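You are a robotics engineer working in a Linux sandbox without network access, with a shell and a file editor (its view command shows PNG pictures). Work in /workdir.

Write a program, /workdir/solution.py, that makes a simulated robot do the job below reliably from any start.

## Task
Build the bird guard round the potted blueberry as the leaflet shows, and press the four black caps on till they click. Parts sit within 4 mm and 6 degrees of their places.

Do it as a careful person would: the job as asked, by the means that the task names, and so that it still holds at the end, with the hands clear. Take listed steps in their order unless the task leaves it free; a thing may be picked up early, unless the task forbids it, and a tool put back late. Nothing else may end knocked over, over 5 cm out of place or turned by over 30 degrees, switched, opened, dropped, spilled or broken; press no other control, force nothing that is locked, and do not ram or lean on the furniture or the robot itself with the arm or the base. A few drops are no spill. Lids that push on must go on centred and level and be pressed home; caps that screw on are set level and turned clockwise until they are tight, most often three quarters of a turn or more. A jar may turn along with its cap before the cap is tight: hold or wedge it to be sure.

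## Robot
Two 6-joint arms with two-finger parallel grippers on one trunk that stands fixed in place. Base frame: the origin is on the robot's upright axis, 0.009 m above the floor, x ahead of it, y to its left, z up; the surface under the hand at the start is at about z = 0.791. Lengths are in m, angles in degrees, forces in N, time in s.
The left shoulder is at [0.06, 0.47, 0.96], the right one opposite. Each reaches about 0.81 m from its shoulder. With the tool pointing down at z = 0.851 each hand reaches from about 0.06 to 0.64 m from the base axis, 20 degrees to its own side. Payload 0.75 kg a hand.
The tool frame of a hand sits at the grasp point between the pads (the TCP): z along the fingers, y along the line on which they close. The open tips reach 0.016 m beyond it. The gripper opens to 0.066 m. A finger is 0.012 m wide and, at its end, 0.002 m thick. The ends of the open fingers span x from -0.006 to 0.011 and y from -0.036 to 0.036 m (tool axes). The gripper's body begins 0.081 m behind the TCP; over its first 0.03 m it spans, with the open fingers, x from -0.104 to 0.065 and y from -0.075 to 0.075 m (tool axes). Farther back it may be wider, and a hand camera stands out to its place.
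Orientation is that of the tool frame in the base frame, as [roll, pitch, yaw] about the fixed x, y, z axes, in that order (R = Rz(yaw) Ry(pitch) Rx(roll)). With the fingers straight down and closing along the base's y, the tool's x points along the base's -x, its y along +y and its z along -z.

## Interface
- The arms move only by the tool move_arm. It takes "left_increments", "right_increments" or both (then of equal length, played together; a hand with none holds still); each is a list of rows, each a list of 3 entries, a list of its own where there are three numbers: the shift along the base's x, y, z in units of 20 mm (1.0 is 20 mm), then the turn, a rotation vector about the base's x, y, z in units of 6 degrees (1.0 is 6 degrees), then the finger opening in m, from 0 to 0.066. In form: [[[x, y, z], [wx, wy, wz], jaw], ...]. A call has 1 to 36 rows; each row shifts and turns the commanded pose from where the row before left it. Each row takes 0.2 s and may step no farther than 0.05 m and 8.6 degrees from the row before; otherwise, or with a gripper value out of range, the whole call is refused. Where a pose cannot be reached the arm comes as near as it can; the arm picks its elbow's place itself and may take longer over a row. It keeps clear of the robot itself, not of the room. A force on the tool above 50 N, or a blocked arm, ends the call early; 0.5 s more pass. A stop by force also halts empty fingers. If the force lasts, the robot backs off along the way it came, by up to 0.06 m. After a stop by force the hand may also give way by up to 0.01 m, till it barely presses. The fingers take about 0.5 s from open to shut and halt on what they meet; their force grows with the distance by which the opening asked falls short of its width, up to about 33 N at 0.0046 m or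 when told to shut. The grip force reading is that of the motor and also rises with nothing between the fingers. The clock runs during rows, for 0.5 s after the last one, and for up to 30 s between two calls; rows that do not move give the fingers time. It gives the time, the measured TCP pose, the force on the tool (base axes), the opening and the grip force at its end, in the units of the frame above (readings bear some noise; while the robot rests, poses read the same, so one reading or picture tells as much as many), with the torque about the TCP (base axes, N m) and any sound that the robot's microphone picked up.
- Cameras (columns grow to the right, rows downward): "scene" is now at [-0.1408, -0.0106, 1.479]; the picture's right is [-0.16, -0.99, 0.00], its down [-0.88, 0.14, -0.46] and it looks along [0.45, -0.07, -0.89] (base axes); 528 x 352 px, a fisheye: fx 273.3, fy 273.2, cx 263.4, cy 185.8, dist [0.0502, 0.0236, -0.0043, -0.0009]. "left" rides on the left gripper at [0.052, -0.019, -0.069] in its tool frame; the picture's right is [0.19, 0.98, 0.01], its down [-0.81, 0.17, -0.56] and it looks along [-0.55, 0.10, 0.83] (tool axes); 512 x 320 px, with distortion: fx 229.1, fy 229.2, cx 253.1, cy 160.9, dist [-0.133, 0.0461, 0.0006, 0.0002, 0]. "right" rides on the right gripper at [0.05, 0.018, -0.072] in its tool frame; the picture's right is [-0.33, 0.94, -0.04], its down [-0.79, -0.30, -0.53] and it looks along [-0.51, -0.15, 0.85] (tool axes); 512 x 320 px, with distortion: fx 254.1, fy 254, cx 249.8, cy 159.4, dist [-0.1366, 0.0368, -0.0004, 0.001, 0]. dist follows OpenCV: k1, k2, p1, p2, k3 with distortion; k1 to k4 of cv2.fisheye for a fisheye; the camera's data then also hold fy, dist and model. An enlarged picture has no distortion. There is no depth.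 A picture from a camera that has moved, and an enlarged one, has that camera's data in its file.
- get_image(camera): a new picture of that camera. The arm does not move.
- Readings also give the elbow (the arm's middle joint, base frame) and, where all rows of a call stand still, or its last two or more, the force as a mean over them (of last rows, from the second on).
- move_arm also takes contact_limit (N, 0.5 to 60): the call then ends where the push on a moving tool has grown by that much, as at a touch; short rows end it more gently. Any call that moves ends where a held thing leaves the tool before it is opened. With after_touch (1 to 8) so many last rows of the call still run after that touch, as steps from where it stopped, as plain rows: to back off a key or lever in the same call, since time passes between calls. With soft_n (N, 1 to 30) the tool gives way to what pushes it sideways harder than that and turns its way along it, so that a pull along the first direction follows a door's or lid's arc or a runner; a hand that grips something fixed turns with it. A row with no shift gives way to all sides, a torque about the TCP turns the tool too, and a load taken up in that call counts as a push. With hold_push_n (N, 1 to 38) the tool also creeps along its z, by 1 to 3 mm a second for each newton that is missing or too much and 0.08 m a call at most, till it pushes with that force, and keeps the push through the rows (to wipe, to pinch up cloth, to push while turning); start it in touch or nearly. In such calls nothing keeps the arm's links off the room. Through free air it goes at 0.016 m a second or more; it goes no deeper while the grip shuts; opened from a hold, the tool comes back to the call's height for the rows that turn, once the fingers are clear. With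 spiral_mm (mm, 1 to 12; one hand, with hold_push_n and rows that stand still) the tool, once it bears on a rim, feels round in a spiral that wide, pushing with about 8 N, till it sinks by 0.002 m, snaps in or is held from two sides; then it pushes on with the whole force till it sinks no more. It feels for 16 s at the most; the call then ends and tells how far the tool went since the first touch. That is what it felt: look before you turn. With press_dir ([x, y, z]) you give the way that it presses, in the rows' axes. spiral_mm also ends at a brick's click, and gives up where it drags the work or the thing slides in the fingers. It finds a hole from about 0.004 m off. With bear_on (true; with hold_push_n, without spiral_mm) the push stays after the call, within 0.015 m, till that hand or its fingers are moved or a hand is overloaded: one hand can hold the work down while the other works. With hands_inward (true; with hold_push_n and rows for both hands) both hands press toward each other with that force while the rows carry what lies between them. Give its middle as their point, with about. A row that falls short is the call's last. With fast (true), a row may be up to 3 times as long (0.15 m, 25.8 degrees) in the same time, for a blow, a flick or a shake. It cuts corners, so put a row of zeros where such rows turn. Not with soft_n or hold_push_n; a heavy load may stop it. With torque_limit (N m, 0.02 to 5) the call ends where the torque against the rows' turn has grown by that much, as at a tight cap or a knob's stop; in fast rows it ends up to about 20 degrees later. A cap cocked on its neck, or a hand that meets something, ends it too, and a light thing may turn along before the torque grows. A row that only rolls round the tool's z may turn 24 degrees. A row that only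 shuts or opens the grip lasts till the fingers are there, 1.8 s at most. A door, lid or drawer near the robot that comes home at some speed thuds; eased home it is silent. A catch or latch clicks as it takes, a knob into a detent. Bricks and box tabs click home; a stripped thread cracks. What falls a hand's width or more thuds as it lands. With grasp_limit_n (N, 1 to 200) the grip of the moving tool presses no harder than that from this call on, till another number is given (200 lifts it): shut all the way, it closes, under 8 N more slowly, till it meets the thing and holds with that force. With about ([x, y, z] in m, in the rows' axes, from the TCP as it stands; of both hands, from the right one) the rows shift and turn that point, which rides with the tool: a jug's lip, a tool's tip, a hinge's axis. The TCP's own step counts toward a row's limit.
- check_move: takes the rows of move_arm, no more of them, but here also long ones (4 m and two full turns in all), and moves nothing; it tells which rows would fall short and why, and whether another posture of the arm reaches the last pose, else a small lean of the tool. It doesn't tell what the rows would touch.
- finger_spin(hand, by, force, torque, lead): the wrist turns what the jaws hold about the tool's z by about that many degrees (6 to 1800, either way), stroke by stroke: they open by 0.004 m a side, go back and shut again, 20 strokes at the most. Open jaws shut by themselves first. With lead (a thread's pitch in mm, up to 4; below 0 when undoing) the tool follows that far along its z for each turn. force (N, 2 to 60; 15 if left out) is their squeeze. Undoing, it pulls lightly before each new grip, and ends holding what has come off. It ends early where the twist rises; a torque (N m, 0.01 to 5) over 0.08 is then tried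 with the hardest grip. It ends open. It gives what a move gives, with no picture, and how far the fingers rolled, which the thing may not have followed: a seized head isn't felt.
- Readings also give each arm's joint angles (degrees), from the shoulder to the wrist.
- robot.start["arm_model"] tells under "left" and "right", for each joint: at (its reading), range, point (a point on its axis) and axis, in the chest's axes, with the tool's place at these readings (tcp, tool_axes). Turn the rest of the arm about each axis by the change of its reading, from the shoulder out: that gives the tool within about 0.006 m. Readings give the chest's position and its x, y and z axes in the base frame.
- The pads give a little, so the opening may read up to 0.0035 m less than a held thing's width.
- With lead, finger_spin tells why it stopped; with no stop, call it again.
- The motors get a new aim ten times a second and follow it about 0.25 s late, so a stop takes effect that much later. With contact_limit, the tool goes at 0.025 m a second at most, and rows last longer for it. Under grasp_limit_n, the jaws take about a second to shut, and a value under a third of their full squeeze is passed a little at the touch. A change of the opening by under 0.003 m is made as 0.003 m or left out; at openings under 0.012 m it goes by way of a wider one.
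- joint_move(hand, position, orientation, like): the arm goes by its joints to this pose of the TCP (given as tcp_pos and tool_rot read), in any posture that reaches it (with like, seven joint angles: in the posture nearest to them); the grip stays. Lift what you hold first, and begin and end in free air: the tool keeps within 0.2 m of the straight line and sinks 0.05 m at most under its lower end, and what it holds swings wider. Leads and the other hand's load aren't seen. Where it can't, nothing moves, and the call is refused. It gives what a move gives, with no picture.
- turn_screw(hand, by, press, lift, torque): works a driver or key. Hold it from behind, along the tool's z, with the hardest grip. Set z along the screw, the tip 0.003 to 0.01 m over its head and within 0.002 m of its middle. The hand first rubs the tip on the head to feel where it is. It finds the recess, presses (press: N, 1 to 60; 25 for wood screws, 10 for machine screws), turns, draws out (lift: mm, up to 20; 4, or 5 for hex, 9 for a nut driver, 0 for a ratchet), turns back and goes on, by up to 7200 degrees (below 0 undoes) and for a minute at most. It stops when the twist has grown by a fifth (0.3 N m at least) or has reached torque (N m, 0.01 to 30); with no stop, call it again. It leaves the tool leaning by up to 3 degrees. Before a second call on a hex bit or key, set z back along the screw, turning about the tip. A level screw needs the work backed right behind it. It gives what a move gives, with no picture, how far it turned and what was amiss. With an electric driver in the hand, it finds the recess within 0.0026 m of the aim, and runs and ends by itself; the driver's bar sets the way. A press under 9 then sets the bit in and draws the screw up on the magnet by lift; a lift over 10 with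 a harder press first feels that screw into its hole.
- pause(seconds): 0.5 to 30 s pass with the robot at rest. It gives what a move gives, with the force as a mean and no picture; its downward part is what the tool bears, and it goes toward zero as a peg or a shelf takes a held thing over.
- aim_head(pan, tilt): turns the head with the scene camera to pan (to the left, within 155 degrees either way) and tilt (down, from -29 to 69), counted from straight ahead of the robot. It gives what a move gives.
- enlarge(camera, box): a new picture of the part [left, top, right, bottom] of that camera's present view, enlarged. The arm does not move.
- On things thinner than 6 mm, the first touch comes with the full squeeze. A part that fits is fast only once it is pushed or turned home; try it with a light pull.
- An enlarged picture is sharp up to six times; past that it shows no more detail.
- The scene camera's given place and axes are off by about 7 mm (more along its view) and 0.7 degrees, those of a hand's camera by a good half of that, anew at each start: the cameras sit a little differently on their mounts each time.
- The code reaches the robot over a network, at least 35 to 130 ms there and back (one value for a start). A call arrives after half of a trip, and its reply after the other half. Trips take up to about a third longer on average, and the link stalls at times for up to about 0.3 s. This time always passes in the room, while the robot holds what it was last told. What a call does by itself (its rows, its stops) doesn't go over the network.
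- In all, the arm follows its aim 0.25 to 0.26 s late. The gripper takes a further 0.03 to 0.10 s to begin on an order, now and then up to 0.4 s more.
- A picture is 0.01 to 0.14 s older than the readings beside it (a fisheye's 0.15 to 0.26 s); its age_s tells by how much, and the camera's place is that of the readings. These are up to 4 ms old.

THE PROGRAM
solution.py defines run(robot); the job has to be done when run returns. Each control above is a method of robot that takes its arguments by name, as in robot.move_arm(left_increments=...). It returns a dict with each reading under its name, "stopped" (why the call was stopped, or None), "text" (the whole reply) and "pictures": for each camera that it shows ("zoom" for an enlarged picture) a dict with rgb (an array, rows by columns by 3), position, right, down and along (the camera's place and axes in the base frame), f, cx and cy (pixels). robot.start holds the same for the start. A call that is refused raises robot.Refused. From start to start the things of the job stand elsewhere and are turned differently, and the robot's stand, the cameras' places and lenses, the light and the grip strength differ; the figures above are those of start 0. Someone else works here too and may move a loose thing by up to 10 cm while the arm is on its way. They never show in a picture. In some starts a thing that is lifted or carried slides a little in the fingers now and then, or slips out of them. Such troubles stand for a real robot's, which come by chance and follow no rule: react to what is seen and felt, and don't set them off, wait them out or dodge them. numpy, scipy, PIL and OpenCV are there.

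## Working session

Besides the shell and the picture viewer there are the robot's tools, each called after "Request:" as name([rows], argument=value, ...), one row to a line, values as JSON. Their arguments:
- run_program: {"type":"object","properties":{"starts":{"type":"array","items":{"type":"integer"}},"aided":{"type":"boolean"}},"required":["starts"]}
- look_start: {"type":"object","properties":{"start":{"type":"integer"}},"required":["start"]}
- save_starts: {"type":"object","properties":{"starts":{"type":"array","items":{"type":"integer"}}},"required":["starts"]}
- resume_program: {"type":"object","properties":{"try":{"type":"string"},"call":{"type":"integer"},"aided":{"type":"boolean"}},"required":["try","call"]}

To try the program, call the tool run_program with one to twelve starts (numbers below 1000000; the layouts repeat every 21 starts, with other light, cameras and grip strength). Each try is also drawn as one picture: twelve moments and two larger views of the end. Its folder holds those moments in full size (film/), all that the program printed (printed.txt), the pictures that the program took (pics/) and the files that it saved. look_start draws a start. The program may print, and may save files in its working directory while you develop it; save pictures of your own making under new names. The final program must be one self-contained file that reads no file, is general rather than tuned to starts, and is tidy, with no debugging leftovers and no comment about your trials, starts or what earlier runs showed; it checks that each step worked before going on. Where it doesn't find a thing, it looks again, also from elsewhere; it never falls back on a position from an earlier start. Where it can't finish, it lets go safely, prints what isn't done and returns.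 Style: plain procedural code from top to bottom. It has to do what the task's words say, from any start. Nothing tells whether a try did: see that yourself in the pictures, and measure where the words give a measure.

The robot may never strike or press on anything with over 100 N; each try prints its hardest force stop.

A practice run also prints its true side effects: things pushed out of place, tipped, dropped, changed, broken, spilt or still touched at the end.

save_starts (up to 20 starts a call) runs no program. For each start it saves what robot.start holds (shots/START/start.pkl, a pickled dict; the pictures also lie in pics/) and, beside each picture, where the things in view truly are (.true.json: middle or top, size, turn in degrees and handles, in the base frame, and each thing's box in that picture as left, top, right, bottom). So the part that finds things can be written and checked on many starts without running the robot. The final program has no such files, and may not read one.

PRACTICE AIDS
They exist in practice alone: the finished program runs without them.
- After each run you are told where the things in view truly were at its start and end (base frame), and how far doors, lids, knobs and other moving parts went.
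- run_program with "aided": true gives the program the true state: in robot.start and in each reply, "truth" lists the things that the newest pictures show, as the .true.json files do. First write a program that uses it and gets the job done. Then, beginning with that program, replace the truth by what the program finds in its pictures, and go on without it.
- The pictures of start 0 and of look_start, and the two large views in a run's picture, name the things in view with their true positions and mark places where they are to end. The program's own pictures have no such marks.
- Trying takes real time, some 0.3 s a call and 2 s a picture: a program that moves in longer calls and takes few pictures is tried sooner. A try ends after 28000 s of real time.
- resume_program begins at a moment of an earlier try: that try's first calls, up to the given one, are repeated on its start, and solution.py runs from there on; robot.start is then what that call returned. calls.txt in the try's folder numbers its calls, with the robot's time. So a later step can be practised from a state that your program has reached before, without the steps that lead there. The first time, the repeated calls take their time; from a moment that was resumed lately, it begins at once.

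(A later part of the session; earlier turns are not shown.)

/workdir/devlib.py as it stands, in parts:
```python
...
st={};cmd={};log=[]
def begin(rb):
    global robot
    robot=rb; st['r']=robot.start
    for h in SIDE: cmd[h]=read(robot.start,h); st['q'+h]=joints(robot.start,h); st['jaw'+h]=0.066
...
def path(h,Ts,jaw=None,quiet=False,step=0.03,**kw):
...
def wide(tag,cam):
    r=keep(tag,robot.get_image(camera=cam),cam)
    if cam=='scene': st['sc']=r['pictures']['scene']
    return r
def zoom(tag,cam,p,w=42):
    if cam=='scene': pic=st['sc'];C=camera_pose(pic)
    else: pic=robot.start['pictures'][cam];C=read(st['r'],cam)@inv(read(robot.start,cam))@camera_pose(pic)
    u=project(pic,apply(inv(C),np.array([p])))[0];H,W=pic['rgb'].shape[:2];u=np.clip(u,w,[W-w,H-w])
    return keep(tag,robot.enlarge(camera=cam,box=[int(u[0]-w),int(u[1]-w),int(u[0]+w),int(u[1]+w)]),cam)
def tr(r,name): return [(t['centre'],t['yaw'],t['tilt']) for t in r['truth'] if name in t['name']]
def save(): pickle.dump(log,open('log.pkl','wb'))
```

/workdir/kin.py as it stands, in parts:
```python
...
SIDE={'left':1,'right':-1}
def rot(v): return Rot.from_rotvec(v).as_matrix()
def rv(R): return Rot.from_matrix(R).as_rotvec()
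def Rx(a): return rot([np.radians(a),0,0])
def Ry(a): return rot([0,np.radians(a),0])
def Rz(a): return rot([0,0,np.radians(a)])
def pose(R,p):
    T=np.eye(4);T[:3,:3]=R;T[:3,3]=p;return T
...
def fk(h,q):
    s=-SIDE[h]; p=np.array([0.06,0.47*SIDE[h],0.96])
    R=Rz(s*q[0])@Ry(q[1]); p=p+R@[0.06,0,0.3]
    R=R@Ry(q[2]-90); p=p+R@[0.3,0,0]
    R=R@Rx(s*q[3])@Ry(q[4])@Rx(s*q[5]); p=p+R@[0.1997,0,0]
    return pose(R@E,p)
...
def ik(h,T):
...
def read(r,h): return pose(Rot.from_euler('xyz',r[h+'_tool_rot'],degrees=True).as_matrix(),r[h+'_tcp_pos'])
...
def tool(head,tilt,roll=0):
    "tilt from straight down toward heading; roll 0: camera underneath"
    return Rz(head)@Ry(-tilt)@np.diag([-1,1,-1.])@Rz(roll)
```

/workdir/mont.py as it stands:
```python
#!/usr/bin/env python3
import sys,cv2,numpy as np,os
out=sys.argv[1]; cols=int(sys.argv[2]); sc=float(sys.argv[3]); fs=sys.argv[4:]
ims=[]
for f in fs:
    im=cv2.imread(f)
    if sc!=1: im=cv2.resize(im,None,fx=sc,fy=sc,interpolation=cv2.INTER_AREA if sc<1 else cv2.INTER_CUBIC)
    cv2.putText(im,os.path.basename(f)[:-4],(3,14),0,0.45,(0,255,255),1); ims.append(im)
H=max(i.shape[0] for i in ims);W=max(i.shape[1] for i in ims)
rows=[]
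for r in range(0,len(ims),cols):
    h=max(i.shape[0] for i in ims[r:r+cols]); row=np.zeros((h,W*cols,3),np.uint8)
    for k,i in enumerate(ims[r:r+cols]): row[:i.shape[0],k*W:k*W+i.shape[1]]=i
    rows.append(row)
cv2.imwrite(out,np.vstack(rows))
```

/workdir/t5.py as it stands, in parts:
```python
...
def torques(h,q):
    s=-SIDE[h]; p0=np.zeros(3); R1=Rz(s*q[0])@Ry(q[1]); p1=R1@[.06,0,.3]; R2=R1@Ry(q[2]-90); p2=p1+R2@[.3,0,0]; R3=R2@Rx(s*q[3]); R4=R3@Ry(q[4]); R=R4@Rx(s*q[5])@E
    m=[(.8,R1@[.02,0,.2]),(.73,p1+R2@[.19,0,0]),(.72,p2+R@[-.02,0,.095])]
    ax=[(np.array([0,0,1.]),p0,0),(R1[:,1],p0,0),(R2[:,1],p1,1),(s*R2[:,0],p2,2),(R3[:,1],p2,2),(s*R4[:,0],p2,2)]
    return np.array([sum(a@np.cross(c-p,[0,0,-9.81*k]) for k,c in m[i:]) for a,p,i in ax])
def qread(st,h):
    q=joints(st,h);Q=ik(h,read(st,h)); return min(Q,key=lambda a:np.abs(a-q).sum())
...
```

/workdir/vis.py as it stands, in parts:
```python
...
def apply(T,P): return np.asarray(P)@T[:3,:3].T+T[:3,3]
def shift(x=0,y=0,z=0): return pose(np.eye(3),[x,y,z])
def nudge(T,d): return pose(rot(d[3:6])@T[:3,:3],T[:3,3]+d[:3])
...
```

View /workdir/v/a.png

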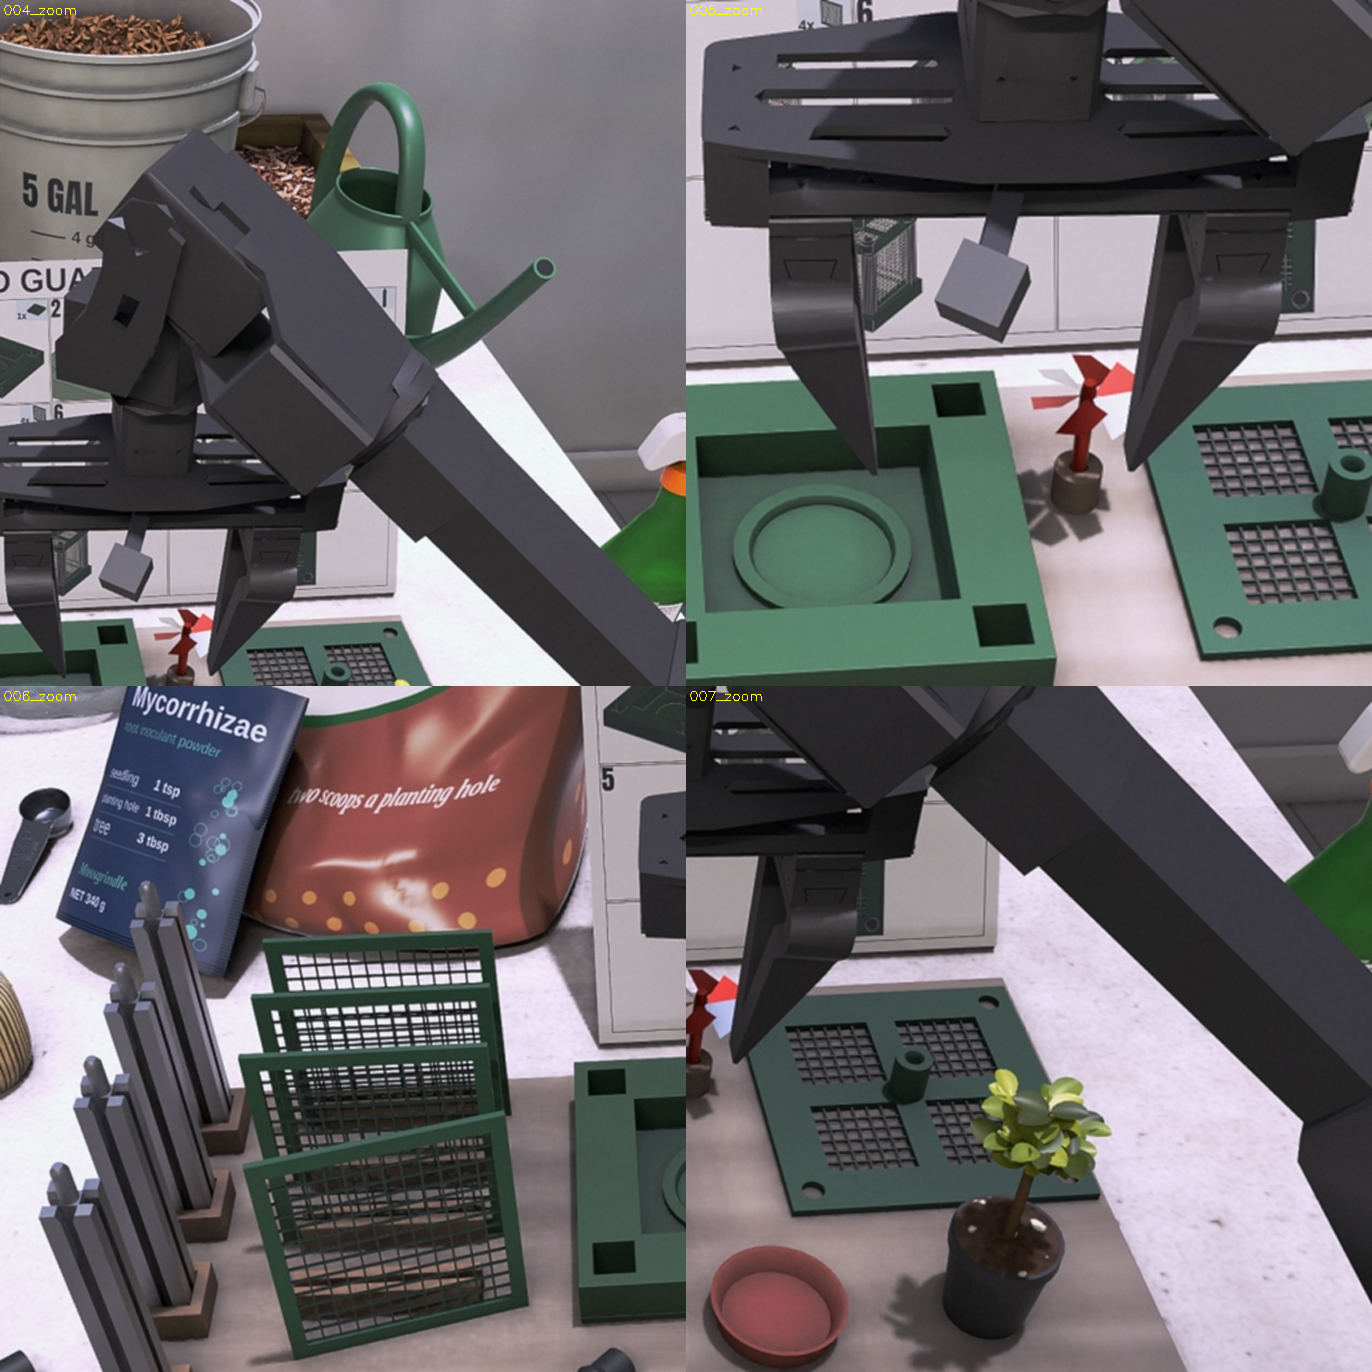

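View /workdir/v/b.png

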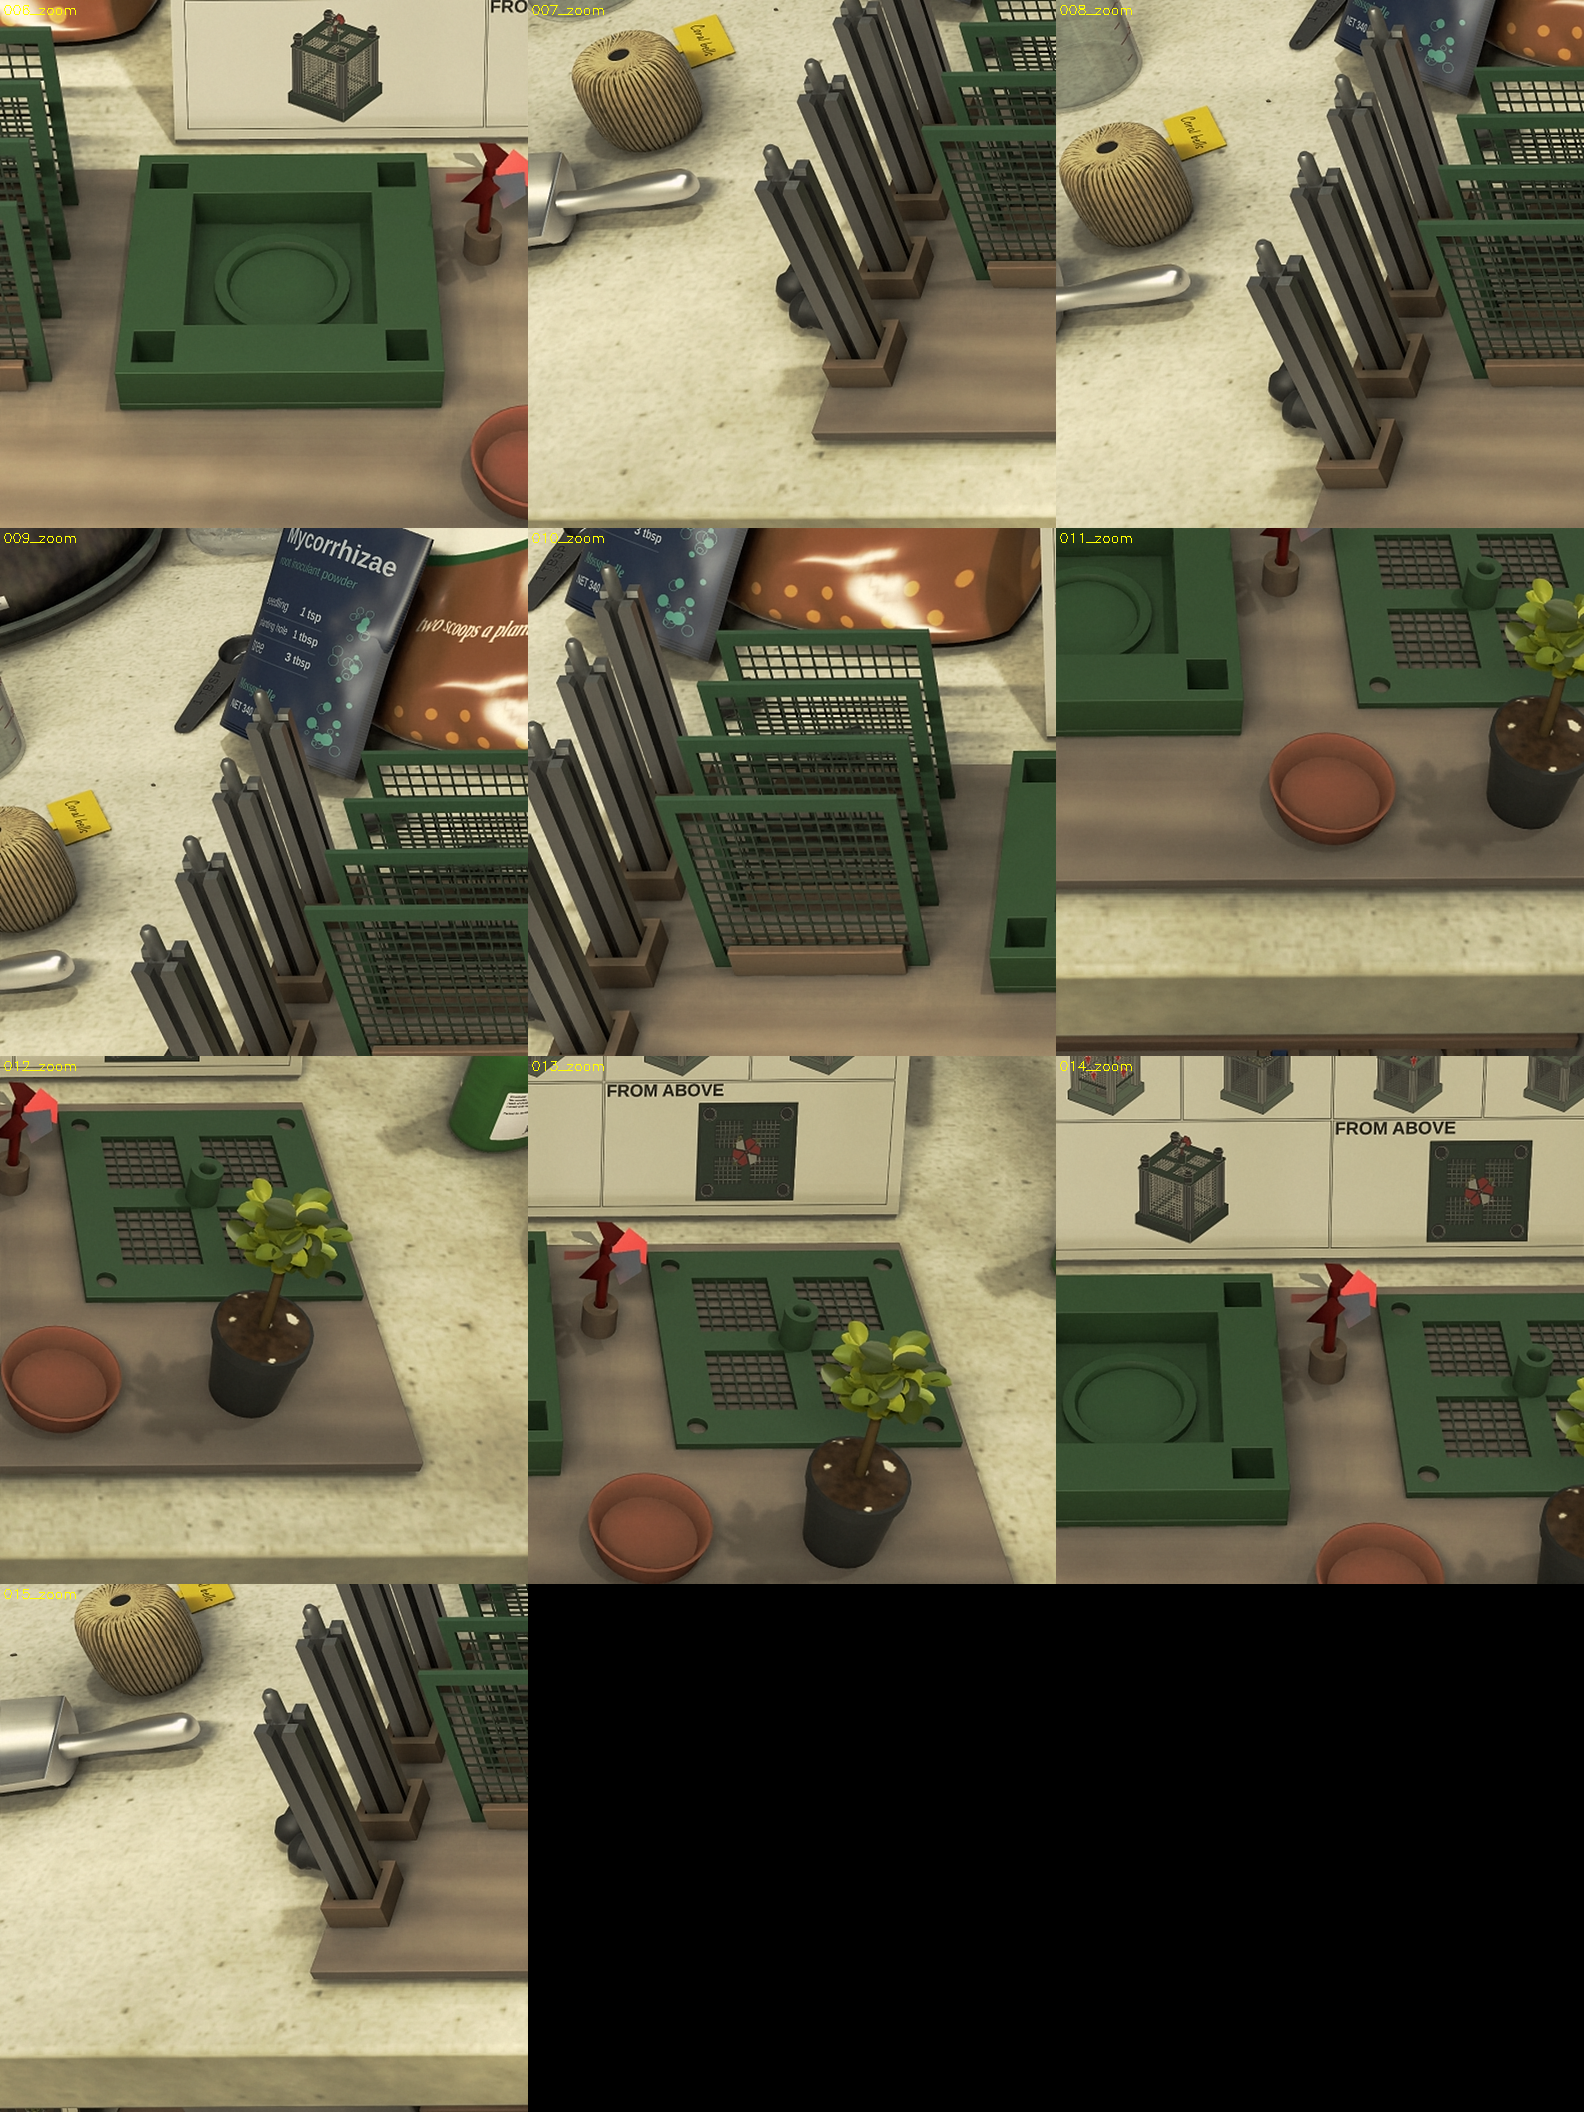

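```bash
cd /workdir && cat t8.py | head -30; head -c 2500 runs/010_start4/printed.txt; python3 - <<'E'
import pickle,json
s=pickle.load(open('shots/4/start.pkl','rb'))
print(s.keys()); print(s['text'][:1500])
import glob
f=glob.glob('shots/4/pics/*scene*true*')[0]
for t in json.load(open(f)) if isinstance(json.load(open(f)),list) else json.load(open(f))['things']: print({k:v for k,v in t.items() if k!='box'})
E
```

```text
exec(open('t7.py').read().rsplit("if __name__",1)[0])
R=Rz(80)@Ry(84);ims=[]
ims+=fitdims(cap,[10.2,18,12.7,22,8,29.5,32,4],[L['cap']],pose(R,np.array([.43,.3878,.8145])-.016*R[:,2]),[.002,.002,.0002,.005,.005,.1],(6,5,4,3,2,2))
R=Rz(206)@Ry(84)
ims+=fitdims(cap,[10.2,18,12.7,22,8,29.5,32,4],[L['cap']],pose(R,np.array([.4565,.4075,.8145])-.016*R[:,2]),[.002,.002,.0002,.005,.005,.1],(8,5,4,3,2,2))
cv2.imwrite('v/a.png',tile(ims,4))
left 1.4 p [ 300.   500.5 1101.8] err [0.  0.5 1.8] dq [-0.1  0.2 -0.5 -0.1  0.6  0. ] F [7.0, 0.4, 5.2] w 0.066 None wall 1.0
right 5.3 p [ 297.6 -498.  1104.7] err [-2.4  2.   4.7] dq [-0.5 -0.  -0.9  1.   1.4 -0.2] F [-5.5, -0.1, -6.4] w 0.066 None wall 2.7
right 12.6 p [ 466.9  -42.6 1048.1] err [-3.1 -2.6 -1.9] dq [-0.2 -0.6  0.8  2.3 -0.2 -2.6] F [-5.5, -7.8, 0.3] w 0.066 None wall 3.7
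[ 54.05  18.49  83.23 -43.7   35.14  55.68]
1 [0.08 0.42 0.5  0.75 0.88 1.07 1.23 1.45 1.6  1.84 1.96 2.18 2.35 2.72 2.73 2.73 2.73 2.76 2.72 2.73 2.77 2.77 2.78 2.77 2.76 2.77 2.6  2.52 2.34 1.98 1.51 1.49 1.33
 1.31 1.31 1.31 1.27 1.29 1.26 1.26 1.23 1.26 1.26 1.26 1.33 1.51 1.61 1.97]
2 [ 0.11  0.02  0.47  0.51  0.79  0.93  0.97  1.21  1.59  1.6   2.11  2.05  2.32  2.73  2.82  2.82  2.82  2.84  2.77  2.6   2.55  2.    2.02  1.91  1.72  1.56  1.11  0.82
  0.72  0.55  0.59  0.17 -0.05 -0.05 -0.05 -0.05 -0.04 -0.04  0.    0.14  0.24  0.34  0.88  0.94  1.1   1.25  1.51  1.68]
right 91.5 p [ 555.  -101.   934.1] err [-2.6 -1.4 -1.2] dq [-0.4 -0.1  0.1  1.9  0.7 -1.7] F [-13.5, -9.5, -1.8] w 0.066 None wall 2.0
fix [ 3.27 -1.1   4.97]
fix [-2.71 -0.83 -5.13]
right 96.3 p [554.6 -99.7 869.4] err [-2.1 -4.2 -1.3] dq [-0.8 -0.1  0.2  3.1  1.  -3.4] F [-4.9, -4.1, 3.7] w 0.0473 None wall 2.5
5.5
[([0.56, -0.096, 0.852], -90.0, 2)]
right 99.4 p [552.  -99.2 909.6] err [ -4.7  -3.7 -21.1] dq [-0.6  1.5  0.6  2.6  0.7 -2.6] F [1.9, 1.1, -7.1] w 0.0473 None wall 4.9
[([0.558, -0.095, 0.892], -90.0, 3)]
left 106.2 p [ 311.4    4.3 1103.2] err [-0.9  0.2  2.1] dq [ 0.3 -0.2  0.1  0.9 -0.1 -0.5] F [1.9, -0.1, 3.7] w 0.0201 None wall 6.6
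Traceback (most recent call last):
  File "solution.py", line 214, in run
    if jm(h,toread(h,T),w): zoom(tag,'scene',T[:3,3]-.07*T[:3,2],60)
            ~~~~~~^^^^^
  File "solution.py", line 187, in toread
    def toread(h,T): return fk(h,qof(h,T)-OFF[h])
                                 ~~~^^^^^
  File "solution.py", line 186, in qof
    def qof(h,T): return [q for q in ik(h,T) if q[4]>0][0]
                         ~~~~~~~~~~~~~~~~~~~~~~~~~~~~~~^^^
IndexError: list index out of range
dict_keys(['stopped', 'text', 't', 'left_tcp_pos', 'left_tool_rot', 'left_wrist_force', 'left_moment', 'left_gripper_width', 'left_gripper_force', 'left_joint angles', 'left_elbow', 'right_tcp_pos', 'right_tool_rot', 'right_wrist_force', 'right_moment', 'right_gripper_width', 'right_gripper_force', 'right_joint angles', 'right_elbow', 'chest position', 'chest axes', 'head pan, tilt', 'pictures', 'arm_model'])
t: 0.0
left_tcp_pos: [0.3878, 0.4524, 1.1208]
left_tool_rot: [179.8, -0.8, -180.0]
left_wrist_force: [0.3, 0.4, -0.2]
left_moment: [-0.04, -0.02, -0.02]
left_gripper_width: 0.066
left_gripper_force: 0.0
left_joint angles: [3.1, -4.3, 0.0, 83.4, -0.1, 101.8, 3.0]
left_elbow: [0.097, 0.4679, 1.2639]
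right_tcp_pos: [0.2877, -0.0202, 1.0351]
right_tool_rot: [-179.1, -0.4, -179.8]
right_wrist_force: [-0.6, -0.8, -0.5]
right_moment: [0.0, 0.0, 0.0]
right_gripper_width: 0.066
right_gripper_force: 0.0
right_joint angles: [63.2, 32.8, 0.0, 46.7, 0.0, 101.5, 62.9]
right_elbow: [0.156, -0.28, 1.18]
chest position: [0.0, -0.0001, 0.96]
chest axes: [[1.0, -0.0001, 0.0], [0.0001, 1.0, 0.0], [0.0, 0.0, 1.0]]
head pan, tilt: [17.6, 46.5]
{'name': 'grooved post', 'centre': [0.601, 0.34, 0.91], 'size': [0.023, 0.023, 0.191], 'yaw': 90.0, 'tilt': 0, 'foot_top_z': [0.815, 1.006]}
{'name': 'mesh panel', 'centre': [0.604, 0.223, 0.886], 'size': [0.13, 0.004, 0.142], 'yaw': -90.0, 'tilt': 1, 'foot_top_z': [0.815, 0.957]}
{'name': 'grooved post', 'centre': [0.53, 0.34, 0.91], 'size': [0.023, 0.023, 0.191], 'yaw': 90.0, 'tilt': 0, 'foot_top_z': [0.815, 1.006]}
{'name': 'mesh panel', 'centre': [0.555, 0.223, 0.886], 'size': [0.13, 0.004, 0.142], 'yaw': -90.0, 'tilt': 1, 'foot_top_z': [0.815, 0.957]}
{'name': 'grooved post', 'centre': [0.459, 0.34, 0.91], 'size': [0.023, 0.023, 0.191], 'yaw': -86.0, 'tilt': 0, 'foot_top_z': [0.815, 1.006]}
{'name': 'mesh panel', 'centre': [0.506, 0.222, 0.886], 'size': [0.13, 0.004, 0.142], 'yaw': -90.0, 'tilt': 1, 'foot_top_z': [0.815, 0.957]}
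{'name': 'grooved post', 'centre': [0.388, 0.339, 0.91], 'size': [0.023, 0.023, 0.191], 'yaw': 90.0, 'tilt': 0, 'foot_top_z': [0.815, 1.006]}
{'name': 'mesh panel', 'centre': [0.457, 0.222, 0.886], 'size': [0.13, 0.004, 0.142], 'yaw': -90.0, 'tilt': 1, 'foot_top_z': [0.815, 0.957]}
{'name': 'little saucer', 'centre': [0.39, -0.113, 0.824], 'size': [0.069, 0.067, 0.018], 'yaw': -90.0, 'tilt': 0, 'foot_top_z': [0.815, 0.833]}
{'name': 'potted blueberry', 'centre': [0.389, -0.221, 0.89], 'size': [0.064, 0.067, 0.151], 'yaw': -90.0, 'tilt': 0, 'foot_top_z': [0.815, 0.966]}
{'name': 'mesh roof', 'centre': [0.542, -0.221, 0.831], 'size': [0.17, 0.17, 0.032], 'yaw': -90.0, 'tilt': 0, 'foot_top_z': [0.815, 0.847]}
{'name': 'bird scarer', 'centre': [0.56, -0.097, 0.852], 'size': [0.051, 0.051, 0.074], 'yaw': -90.0, 'tilt': 0, 'foot_top_z': [0.815, 0.889]}
{'name': 'post cap', 'centre': [0.456, 0.407, 0.814], 'size': [0.026, 0.026, 0.032], 'yaw': -64.0, 'tilt': 84, 'foot_top_z': [0.798, 0.831]}
{'name': 'post cap', 'centre': [0.43, 0.387, 0.814], 'size': [0.026, 0.026, 0.032], 'yaw': 175.0, 'tilt': 84, 'foot_top_z': [0.795, 0.834]}
{'name': 'guard board', 'centre': [0.489, 0.025, 0.819], 'size': [0.672, 0.303, 0.033], 'yaw': -90.0, 'tilt': 0, 'foot_top_z': [0.802, 0.836]}
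{'name': 'guard base', 'centre': [0.527, 0.025, 0.831], 'size': [0.182, 0.182, 0.032], 'yaw': -90.0, 'tilt': 0, 'foot_top_z': [0.815, 0.847]}
```

```bash
cd /workdir && cat > t9.py <<'E'
exec(open('t5.py').read().split("if __name__")[0])
D=[]
for n in ('008','009'):
    prev={}
    for l in pickle.load(open(f'runs/{n}_start4/log.pkl','rb')):
        if l['tag']!='move': continue
        h=l['hand'];qc=l['qc'];q=qread(l['state'],h)
        if h in prev and np.abs(qc-prev[h]).max()>4: D.append((qc-prev[h],q-qc,torques(h,q),n,h,q))
        prev[h]=qc
print(len(D))
for j in range(6):
    d=[x for x in D if abs(x[0][j])>4 and np.abs(x[1]).max()<8]
    A=np.array([[np.sign(x[0][j]),x[2][j],np.sign(x[0][j])*abs(x[2][j])] for x in d]);y=np.array([x[1][j] for x in d])
    c=np.linalg.lstsq(A,y,rcond=None)[0];print(j,len(d),c,(A@c-y).std().round(2),'tau range',A[:,1].min().round(2),A[:,1].max().round(2))
E
python3 t9.py
```

```text
37
0 27 [-0.1  0.   0. ] 0.37 tau range 0.0 0.0
1 29 [-0.45  0.06 -0.05] 0.32 tau range 2.41 7.77
2 29 [ 1.98 -0.02 -0.68] 0.79 tau range 3.2 3.94
3 28 [-0.09 -0.16 -1.45] 1.14 tau range -0.58 0.56
4 31 [ 0.25  1.27 -1.86] 1.08 tau range -0.16 0.52
5 31 [-0.54 15.77 -5.1 ] 1.15 tau range -0.11 0.11
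```

```bash
cd /workdir && cat > t9.py <<'E'
exec(open('t5.py').read().split("if __name__")[0])
D=[]
for n in ('009',):
    prev={}
    for l in pickle.load(open(f'runs/{n}_start4/log.pkl','rb')):
        if l['tag']!='move': continue
        h=l['hand'];qc=l['qc'];q=qread(l['state'],h)
        if h in prev and np.abs(qc-prev[h]).max()>4 and np.abs(q-qc).max()<8: D.append((qc-prev[h],l['cmd'],torques(h,q),n,h,q))
        prev[h]=qc
print(len(D))
def res(x):
    o=[]
    for d,T,t,n,h,q in D:
        y=x[:6] if h=='left' else x[6:12]
        U=pose(T[:3,:3]@rot(np.radians(y[3:])),T[:3,3]+y[:3]/1000); qc=min(ik(h,U),key=lambda a:np.abs(a-q).sum())
        o.append((q-qc+np.sign(d)*(x[12:18]+x[24:30]*np.abs(t))-x[18:24]*t)*(np.abs(d)>3))
    return np.array(o)
s=least_squares(lambda x:np.r_[res(x).ravel()/.2,x/3],np.zeros(30),loss='soft_l1');print(s.x.reshape(5,6),res(s.x).std(0))
for (d,T,t,n,h,q),r in zip(D,res(s.x)): print(h[0],d.round(),r,t[1:3])
E
python3 t9.py; grep -i -c "reach" runs/009_start4/printed.txt; grep -n "joint_move" exp*.py | head
```

```text
31
[[-0.86 -0.69  4.63  0.06 -0.91  0.06]
 [-0.64 -0.18  9.79 -1.13 -0.56 -0.03]
 [ 0.07  0.18  0.72  0.26  0.3   0.15]
 [-0.    0.18  0.12  0.69  0.4  -1.3 ]
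 [ 0.    0.11 -0.07 -0.01 -0.24 -0.52]] [0.14 0.11 0.17 0.17 0.13 0.2 ]
l [ 48.  18.  -0.   3. -53.   2.] [-0.09 -0.15 -0.    0.32 -0.19  0.  ] [4.48 3.92]
l [ 13.  34. -56. -17.  42.  49.] [-0.16 -0.04  0.05  0.07  0.09 -0.11] [7.5  3.68]
l [ -20.  -34.   56.   24.  -47. -129.] [-0.08 -0.18  0.26  0.3  -0.05 -0.25] [4.57 3.82]
l [ -0. -15.  20.  15. -19. -84.] [-0.   -0.05  0.1  -0.17 -0.04  0.5 ] [2.98 3.77]
l [ 56.  37. -35. -96.  64. 118.] [-0.02 -0.2   0.5  -0.11 -0.11  0.28] [6.06 3.33]
l [-48.  16. -47.  72.   4.  49.] [-0.12  0.09 -0.2  -0.18  0.24 -0.03] [7.77 3.72]
l [  7. -40.  66.  -5. -51.  79.] [-0.35 -0.03 -0.22 -0.02  0.21 -0.29] [4.33 3.82]
l [  2. -14.  19. -12. -19.  82.] [-0.   -0.04  0.05 -0.17  0.04  0.04] [2.85 3.76]
l [ -48.   22.  -20.   81.   52. -111.] [-0.06  0.08  0.07  0.09 -0.02 -0.06] [4.68 3.43]
l [ 57.   5. -15. -91. -15.   4.] [ 0.04  0.14 -0.16 -0.1   0.04  0.29] [5.54 3.79]
l [-39. -26.  16.  27.  16. -50.] [ 0.13 -0.1   0.05 -0.25 -0.04  0.18] [2.98 3.84]
l [ -37.    4.   12.   52.    7. -101.] [-0.27  0.09  0.09 -0.05  0.2  -0.18] [2.89 3.38]
l [ 16.   5. -14. -45.  -1.  59.] [-0.15 -0.06  0.06  0.   -0.   -0.16] [3.61 3.64]
l [ 26.   0.  -3.  -5. -14.  36.] [-0.01  0.   -0.18  0.03  0.01  0.07] [3.89 3.87]
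l [-14.  -4.  17.   8. -27. -10.] [ 0.19  0.2  -0.31 -0.34  0.14  0.38] [3.55 3.85]
l [-19.  -8. -16. -10.  63.   8.] [-0.16  0.26 -0.26 -0.07 -0.22 -0.06] [2.41 3.59]
r [ 54.  26. -10.  -1. -51.   9.] [ 0.28  0.1  -0.11 -0.    0.09  0.53] [5.33 3.94]
r [ -4.  -1.   3.   4.  -7. -76.] [ 0.09 -0.   -0.03  0.18 -0.11  0.18] [5.29 3.88]
r [  2. -15.  24.  -1. -24. -68.] [-0.    0.13 -0.02 -0.   -0.01 -0.09] [3.63 3.78]
r [ 46.  41. -47. -71.  70.  83.] [ 0.14  0.07 -0.1   0.05 -0.13 -0.25] [7.15 3.44]
r [-38. -27.  27.  62. -48. 140.] [ 0.09 -0.11  0.23  0.04 -0.3  -0.11] [5.05 3.83]
r [-43.   3.   6.  75.  25. -33.] [-0.08  0.13 -0.02 -0.22  0.18  0.01] [4.89 3.51]
r [ 48.  23. -35. -92.  -9.  -1.] [ 0.13 -0.19  0.21  0.36 -0.1  -0.  ] [7.38 3.81]
r [-18. -17.  22.  18. -13. -34.] [-0.09 -0.03 -0.1   0.    0.12  0.1 ] [6.05 3.82]
r [-15.  10. -26.  11.  41. -30.] [-0.16 -0.09  0.18  0.32 -0.24 -0.09] [6.76 3.72]
r [ 23. -13.  19.  -4.  -7.  24.] [-0.06  0.1  -0.12 -0.    0.11  0.03] [5.68 3.7 ]
r [ -59.  -18.   34.   48.    2. -115.] [ 0.33  0.08  0.01 -0.09 -0.    0.  ] [3.4 3.2]
r [  4. -13. -17. -47.  22. 100.] [ 0.   -0.04 -0.03  0.12  0.04 -0.03] [2.42 3.58]
l [ 60.  29. -18.  38. -48. -46.] [-0.07  0.03  0.26  0.16 -0.07 -0.14] [5.69 3.94]
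l [ 0.  0.  0.  0.  0. 90.] [-0.   -0.    0.    0.    0.    0.13] [5.72 3.96]
l [   0.    0.    0.   -0.    0. -180.] [-0.   -0.    0.   -0.    0.   -0.12] [5.6  3.78]
0
```

```bash
cd /workdir
cat > mot0.py <<'E'
def torques(h,q):
    s=-SIDE[h]; p0=np.zeros(3); R1=Rz(s*q[0])@Ry(q[1]); p1=R1@[.06,0,.3]; R2=R1@Ry(q[2]-90); p2=p1+R2@[.3,0,0]; R3=R2@Rx(s*q[3]); R4=R3@Ry(q[4]); R=R4@Rx(s*q[5])@E
    m=[(.8,R1@[.02,0,.2]),(.73,p1+R2@[.19,0,0]),(.72,p2+R@[-.02,0,.095])]
    ax=[(np.array([0,0,1.]),p0,0),(R1[:,1],p0,0),(R2[:,1],p1,1),(s*R2[:,0],p2,2),(R3[:,1],p2,2),(s*R4[:,0],p2,2)]
    return np.array([sum(a@np.cross(c-p,[0,0,-9.81*k]) for k,c in m[i:]) for a,p,i in ax])
def sag(h,q): return torques(h,q)*[0,.18,.12,.69,.4,0]
def fric(h,q): return .85*np.array([.07,.18+.11*abs(torques(h,q)[1]),.46,.26,.25,.15])
def qof(h,T): return [q for q in ik(h,T) if q[4]>0][0]
def qnow(h): return qof(h,read(st['r'],h))
OFF={'left':np.array([.53,.15,-.38,-1.64,.02,6.62]),'right':np.array([-.37,-.71,.69,2.1,-2.4,.84])}
def hand(h): return fk(h,qnow(h)+OFF[h])
lag={h:np.zeros(6) for h in SIDE}
def sync(h,k=.87):
    st['q'+h]=qnow(h)-k*sag(h,qnow(h)); cmd[h]=fk(h,st['q'+h]); lag[h]=np.zeros(6)
def drive(h,Q,jaw=None,**kw):
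    q0=qnow(h);p=q0;e=st['q'+h]-q0+sag(h,q0);Ts=[]
    for q in Q:
        q=q-OFF[h]; e=np.where(np.abs(q-p)>.03,lag[h]+fric(h,q)*np.sign(q-p),e); Ts.append(fk(h,q-sag(h,q)+e)); p=q
    r=path(h,Ts,jaw,quiet=True,**kw); q=qnow(h); e=st['q'+h]-q+sag(h,q); f=fric(h,q)
    lag[h]=np.clip(lag[h],e-f,e+f)
    if len(Q)==1: lag[h]=np.where(np.abs(q-q0)>.12,e-f*np.sign(q-q0),lag[h])
    return r
def go(h,T,jaw=None,**kw):
    q0=qnow(h)+OFF[h];q=qof(h,T);n=int(np.abs(q-q0).max()/5)+1
    return drive(h,[q0+(q-q0)*(i+1)/n for i in range(n)],jaw,**kw)
def lin(h,T,jaw=None,ds=.006,**kw):
    A=hand(h);d=np.r_[(T-A)[:3,3],rv(T[:3,:3]@A[:3,:3].T)];n=int(max(np.linalg.norm(d[:3])/ds,np.linalg.norm(d[3:])/.06))+1
    return drive(h,[qof(h,nudge(A,d*(i+1)/n)) for i in range(n)],jaw,**kw)
def err(h,T): return np.r_[1000*(hand(h)-T)[:3,3],np.degrees(rv(hand(h)[:3,:3]@T[:3,:3].T))]
def settle(h,T,n=3):
    print('settle',err(h,T))
    for i in range(n): go(h,T); print('   ',err(h,T),qnow(h)+OFF[h]-qof(h,T))
E
cat > exp5.py <<'E'
def run(robot):
    t0=time.time()
    try: print(os.getcwd(),os.listdir('/workdir')[:3],os.cpu_count())
    except Exception as e: print(e)
    begin(robot)
    for h in SIDE: sync(h); go(h,pose(tool(0,0),[0.3,0.5*SIDE[h],1.1]))
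    robot.aim_head(pan=0,tilt=45); wide('wide','scene')
    h='left'
    T=pose(tool(0,55),[.3897,.3386,.815+.14])
    go(h,shift(-.04,0,.1)@T,.05); lin(h,T@shift(0,0,-.05),ds=.015); settle(h,T@shift(0,0,-.05),2); lin(h,T); settle(h,T,2); zoom('po0','scene',[.39,.34,.93]); wide('po0w','left')
    r=path(h,[cmd[h]],jaw=0); print(r['left_gripper_force']);print(tr(zoom('po1','scene',[.39,.34,.93]),'grooved'))
    T=shift(0,0,.07)@T; lin(h,T); print(err(h,T)); print(tr(zoom('po2','scene',[.39,.34,.93]),'grooved'))
    lin(h,shift(-.06,0,0)@T,ds=.02); T=pose(tool(-60,60),[.25,.05,1.15]); go(h,T); settle(h,T,1)
    go('right',pose(tool(60,50),[.2,-.06,1.0]))
    print(tr(zoom('po3','scene',[.25,.05,1.08]),'grooved')); wide('po3w','left'); wide('po3r','right');zoom('po3z','right',apply(T,[.14*.82,0,.14*.57]),50)
    r=robot.joint_move(hand='right',position=[.3,-.4,1.1],orientation=[180,0,180]); st['r']=r; print(r['text']); print(qnow('right')-qof('right',pose(tool(0,0),[.3,-.4,1.1])),sag('right',qnow('right')))
    print(robot.check_move(right_increments=[[[0,0,0],[0,0,0],.066]])['text']);print(robot.check_move(right_increments=[[[50,0,0],[0,0,0],.066]])['text'])
    save()
E
cat kin.py vis.py devlib.py mot0.py exp5.py > solution.py
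```

```text
(no output)
```

Request:
run_program(starts=[4], aided=true)

```text
start 4: the program ran to its end; ended at 39 s after 28 calls; force stops 0; side effects: guard post is still touched; picture: runs/011_start4/film.png
truly, at the start (base frame, m): grooved post middle [0.601, 0.34, 0.91], turned 90.0 degrees; mesh panel middle [0.604, 0.223, 0.886], turned -90.0 degrees; grooved post middle [0.53, 0.34, 0.91], turned 90.0 degrees; mesh panel middle [0.555, 0.223, 0.886], turned -90.0 degrees; grooved post middle [0.459, 0.34, 0.91], turned -86.0 degrees; mesh panel middle [0.506, 0.222, 0.886], turned -90.0 degrees; grooved post middle [0.388, 0.339, 0.91], turned 90.0 degrees; mesh panel middle [0.457, 0.222, 0.886], turned -90.0 degrees; little saucer middle [0.39, -0.113, 0.824], turned -90.0 degrees; potted blueberry middle [0.389, -0.221, 0.89], turned -90.0 degrees; mesh roof middle [0.542, -0.221, 0.831], turned -90.0 degrees; bird scarer middle [0.56, -0.097, 0.852], turned -90.0 degrees; post cap middle [0.456, 0.407, 0.814], turned -64.0 degrees; post cap middle [0.43, 0.387, 0.814], turned 175.0 degrees; guard board middle [0.489, 0.025, 0.819], turned -90.0 degrees; guard base middle [0.527, 0.025, 0.831], turned -90.0 degrees
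truly, at the end (base frame, m): grooved post middle [0.601, 0.34, 0.91], turned 90.0 degrees; mesh panel middle [0.604, 0.223, 0.886], turned -90.0 degrees; grooved post middle [0.53, 0.34, 0.91], turned 90.0 degrees; mesh panel middle [0.555, 0.223, 0.886], turned -90.0 degrees; grooved post middle [0.459, 0.34, 0.91], turned -86.0 degrees; mesh panel middle [0.506, 0.222, 0.886], turned -90.0 degrees; grooved post middle [0.249, 0.043, 1.107], turned 30.0 degrees; mesh panel middle [0.457, 0.222, 0.886], turned -90.0 degrees; little saucer middle [0.39, -0.113, 0.824], turned -90.0 degrees; potted blueberry middle [0.389, -0.221, 0.89], turned -90.0 degrees; mesh roof middle [0.542, -0.221, 0.831], turned -90.0 degrees; bird scarer middle [0.56, -0.097, 0.852], turned -90.0 degrees; post cap middle [0.456, 0.407, 0.815], turned -63.0 degrees; post cap middle [0.43, 0.387, 0.815], turned 176.0 degrees; sown clay pot middle [0.501, -0.502, 0.848], turned -128.0 degrees; small spray bottle trigger middle [0.642, -0.488, 0.983], turned to -0.0 degrees (shut 0.0, open 20.0)
truly, parts that move: small spray bottle trigger turns from 0 (shut) to 20 (open) degrees: -0 at the start, -0 to -0 on the way, -0 at the end
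/workdir/runs/011_start4 ['t7.py', 't1.py', 'NOTES.md'] 2
settle [-0.86  0.59  0.66 -0.18  0.18  0.11]
    [ 0.03 -0.58 -1.88  0.01  0.26 -0.07] [-0.03  0.32  0.03 -0.03 -0.22  0.16]
    [ 0.5  -0.19  0.86 -0.15 -0.33 -0.05] [-0.02 -0.05  0.05 -0.55 -0.08  0.52]
settle [-1.05 -1.94 -0.76  0.03 -0.03 -0.79]
    [ 0.61 -0.37 -0.01 -0.2  -0.21  0.36] [ 0.18  0.26 -0.08 -0.42  0.38  0.92]
    [-0.17 -0.5  -0.73  0.57  0.27 -0.33] [ 0.09  0.13 -0.14  0.59  0.02 -1.11]
left 21.6 p [386.7 343.7 950.7] err [-0.9  1.1 -6.5] dq [ 0.   0.9 -0.   0.8  0.1 -0.5] F [3.4, -4.1, 0.1] w 0.0221 None wall 1.8
27.0
[([0.601, 0.34, 0.91], 90.0, 0), ([0.53, 0.34, 0.91], 90.0, 0), ([0.459, 0.34, 0.91], -86.0, 0), ([0.387, 0.338, 0.911], 90.0, 1)]
[-0.24 -0.47 -0.4   0.03  0.35 -0.06]
[([0.601, 0.34, 0.91], 90.0, 0), ([0.53, 0.34, 0.91], 90.0, 0), ([0.459, 0.34, 0.91], -86.0, 0), ([0.388, 0.338, 0.981], 90.0, 0)]
settle [-0.4   2.23  1.74  0.21  0.    0.31]
    [-1.52 -1.8   1.26 -0.61  0.25 -0.28] [ 0.09  0.03 -0.04  0.58 -0.51 -0.16]
[([0.601, 0.34, 0.91], 90.0, 0), ([0.53, 0.34, 0.91], 90.0, 0), ([0.459, 0.34, 0.91], -86.0, 0), ([0.249, 0.043, 1.107], 30.0, 6)]
t: 38.8
left_tcp_pos: [0.2496, 0.0501, 1.1482]
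left_tool_rot: [172.8, 59.7, 110.7]
left_wrist_force: [-0.2, 2.0, 1.4]
left_moment: [-0.32, 0.02, -0.08]
left_gripper_width: 0.0221
left_gripper_force: 27.1
left_joint angles: [68.6, -13.2, 0.0, 106.5, -14.3, 27.8, 12.3]
left_elbow: [0.0559, 0.4803, 1.2661]
right_tcp_pos: [0.3004, -0.3998, 1.0915]
right_tool_rot: [-179.1, -1.3, 180.0]
right_wrist_force: [1.2, 1.2, -6.0]
right_moment: [0.01, -0.34, -0.03]
right_gripper_width: 0.066
right_gripper_force: 0.1
right_joint angles: [16.7, -19.3, 0.0, 103.9, -0.5, 96.9, 16.5]
right_elbow: [0.0189, -0.4821, 1.2631]
chest position: [0.0, -0.0001, 0.96]
chest axes: [[1.0, 0.0, 0.0], [0.0, 1.0, 0.0], [0.0, 0.0, 1.0]]
head pan, tilt: [0.0, 45.1]
[ 0.41  0.88  0.9  -0.49 -0.28  0.35] [ 0.    0.47  0.43  0.03  0.05 -0.  ]
every row is in reach
right hand would fall short: row 1 (row 1: the arm is stretched; short by 0.741 m and 0.0 degrees; no clear posture reaches the last pose from here)
```

```bash
cd /workdir && ls runs/011_start4/pics/*.png; P=runs/011_start4/pics; ./mont.py v/a.png 3 1 $(ls $P/*.png | tail -8 | sed -n '1,2p;5,8p')
```

```text
runs/011_start4/pics/000_left.png
runs/011_start4/pics/000_right.png
runs/011_start4/pics/000_scene.png
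runs/011_start4/pics/005_scene.png
runs/011_start4/pics/015_zoom.png
runs/011_start4/pics/016_left.png
runs/011_start4/pics/018_zoom.png
runs/011_start4/pics/020_zoom.png
runs/011_start4/pics/027_zoom.png
runs/011_start4/pics/028_left.png
runs/011_start4/pics/029_right.png
runs/011_start4/pics/030_zoom.png
```

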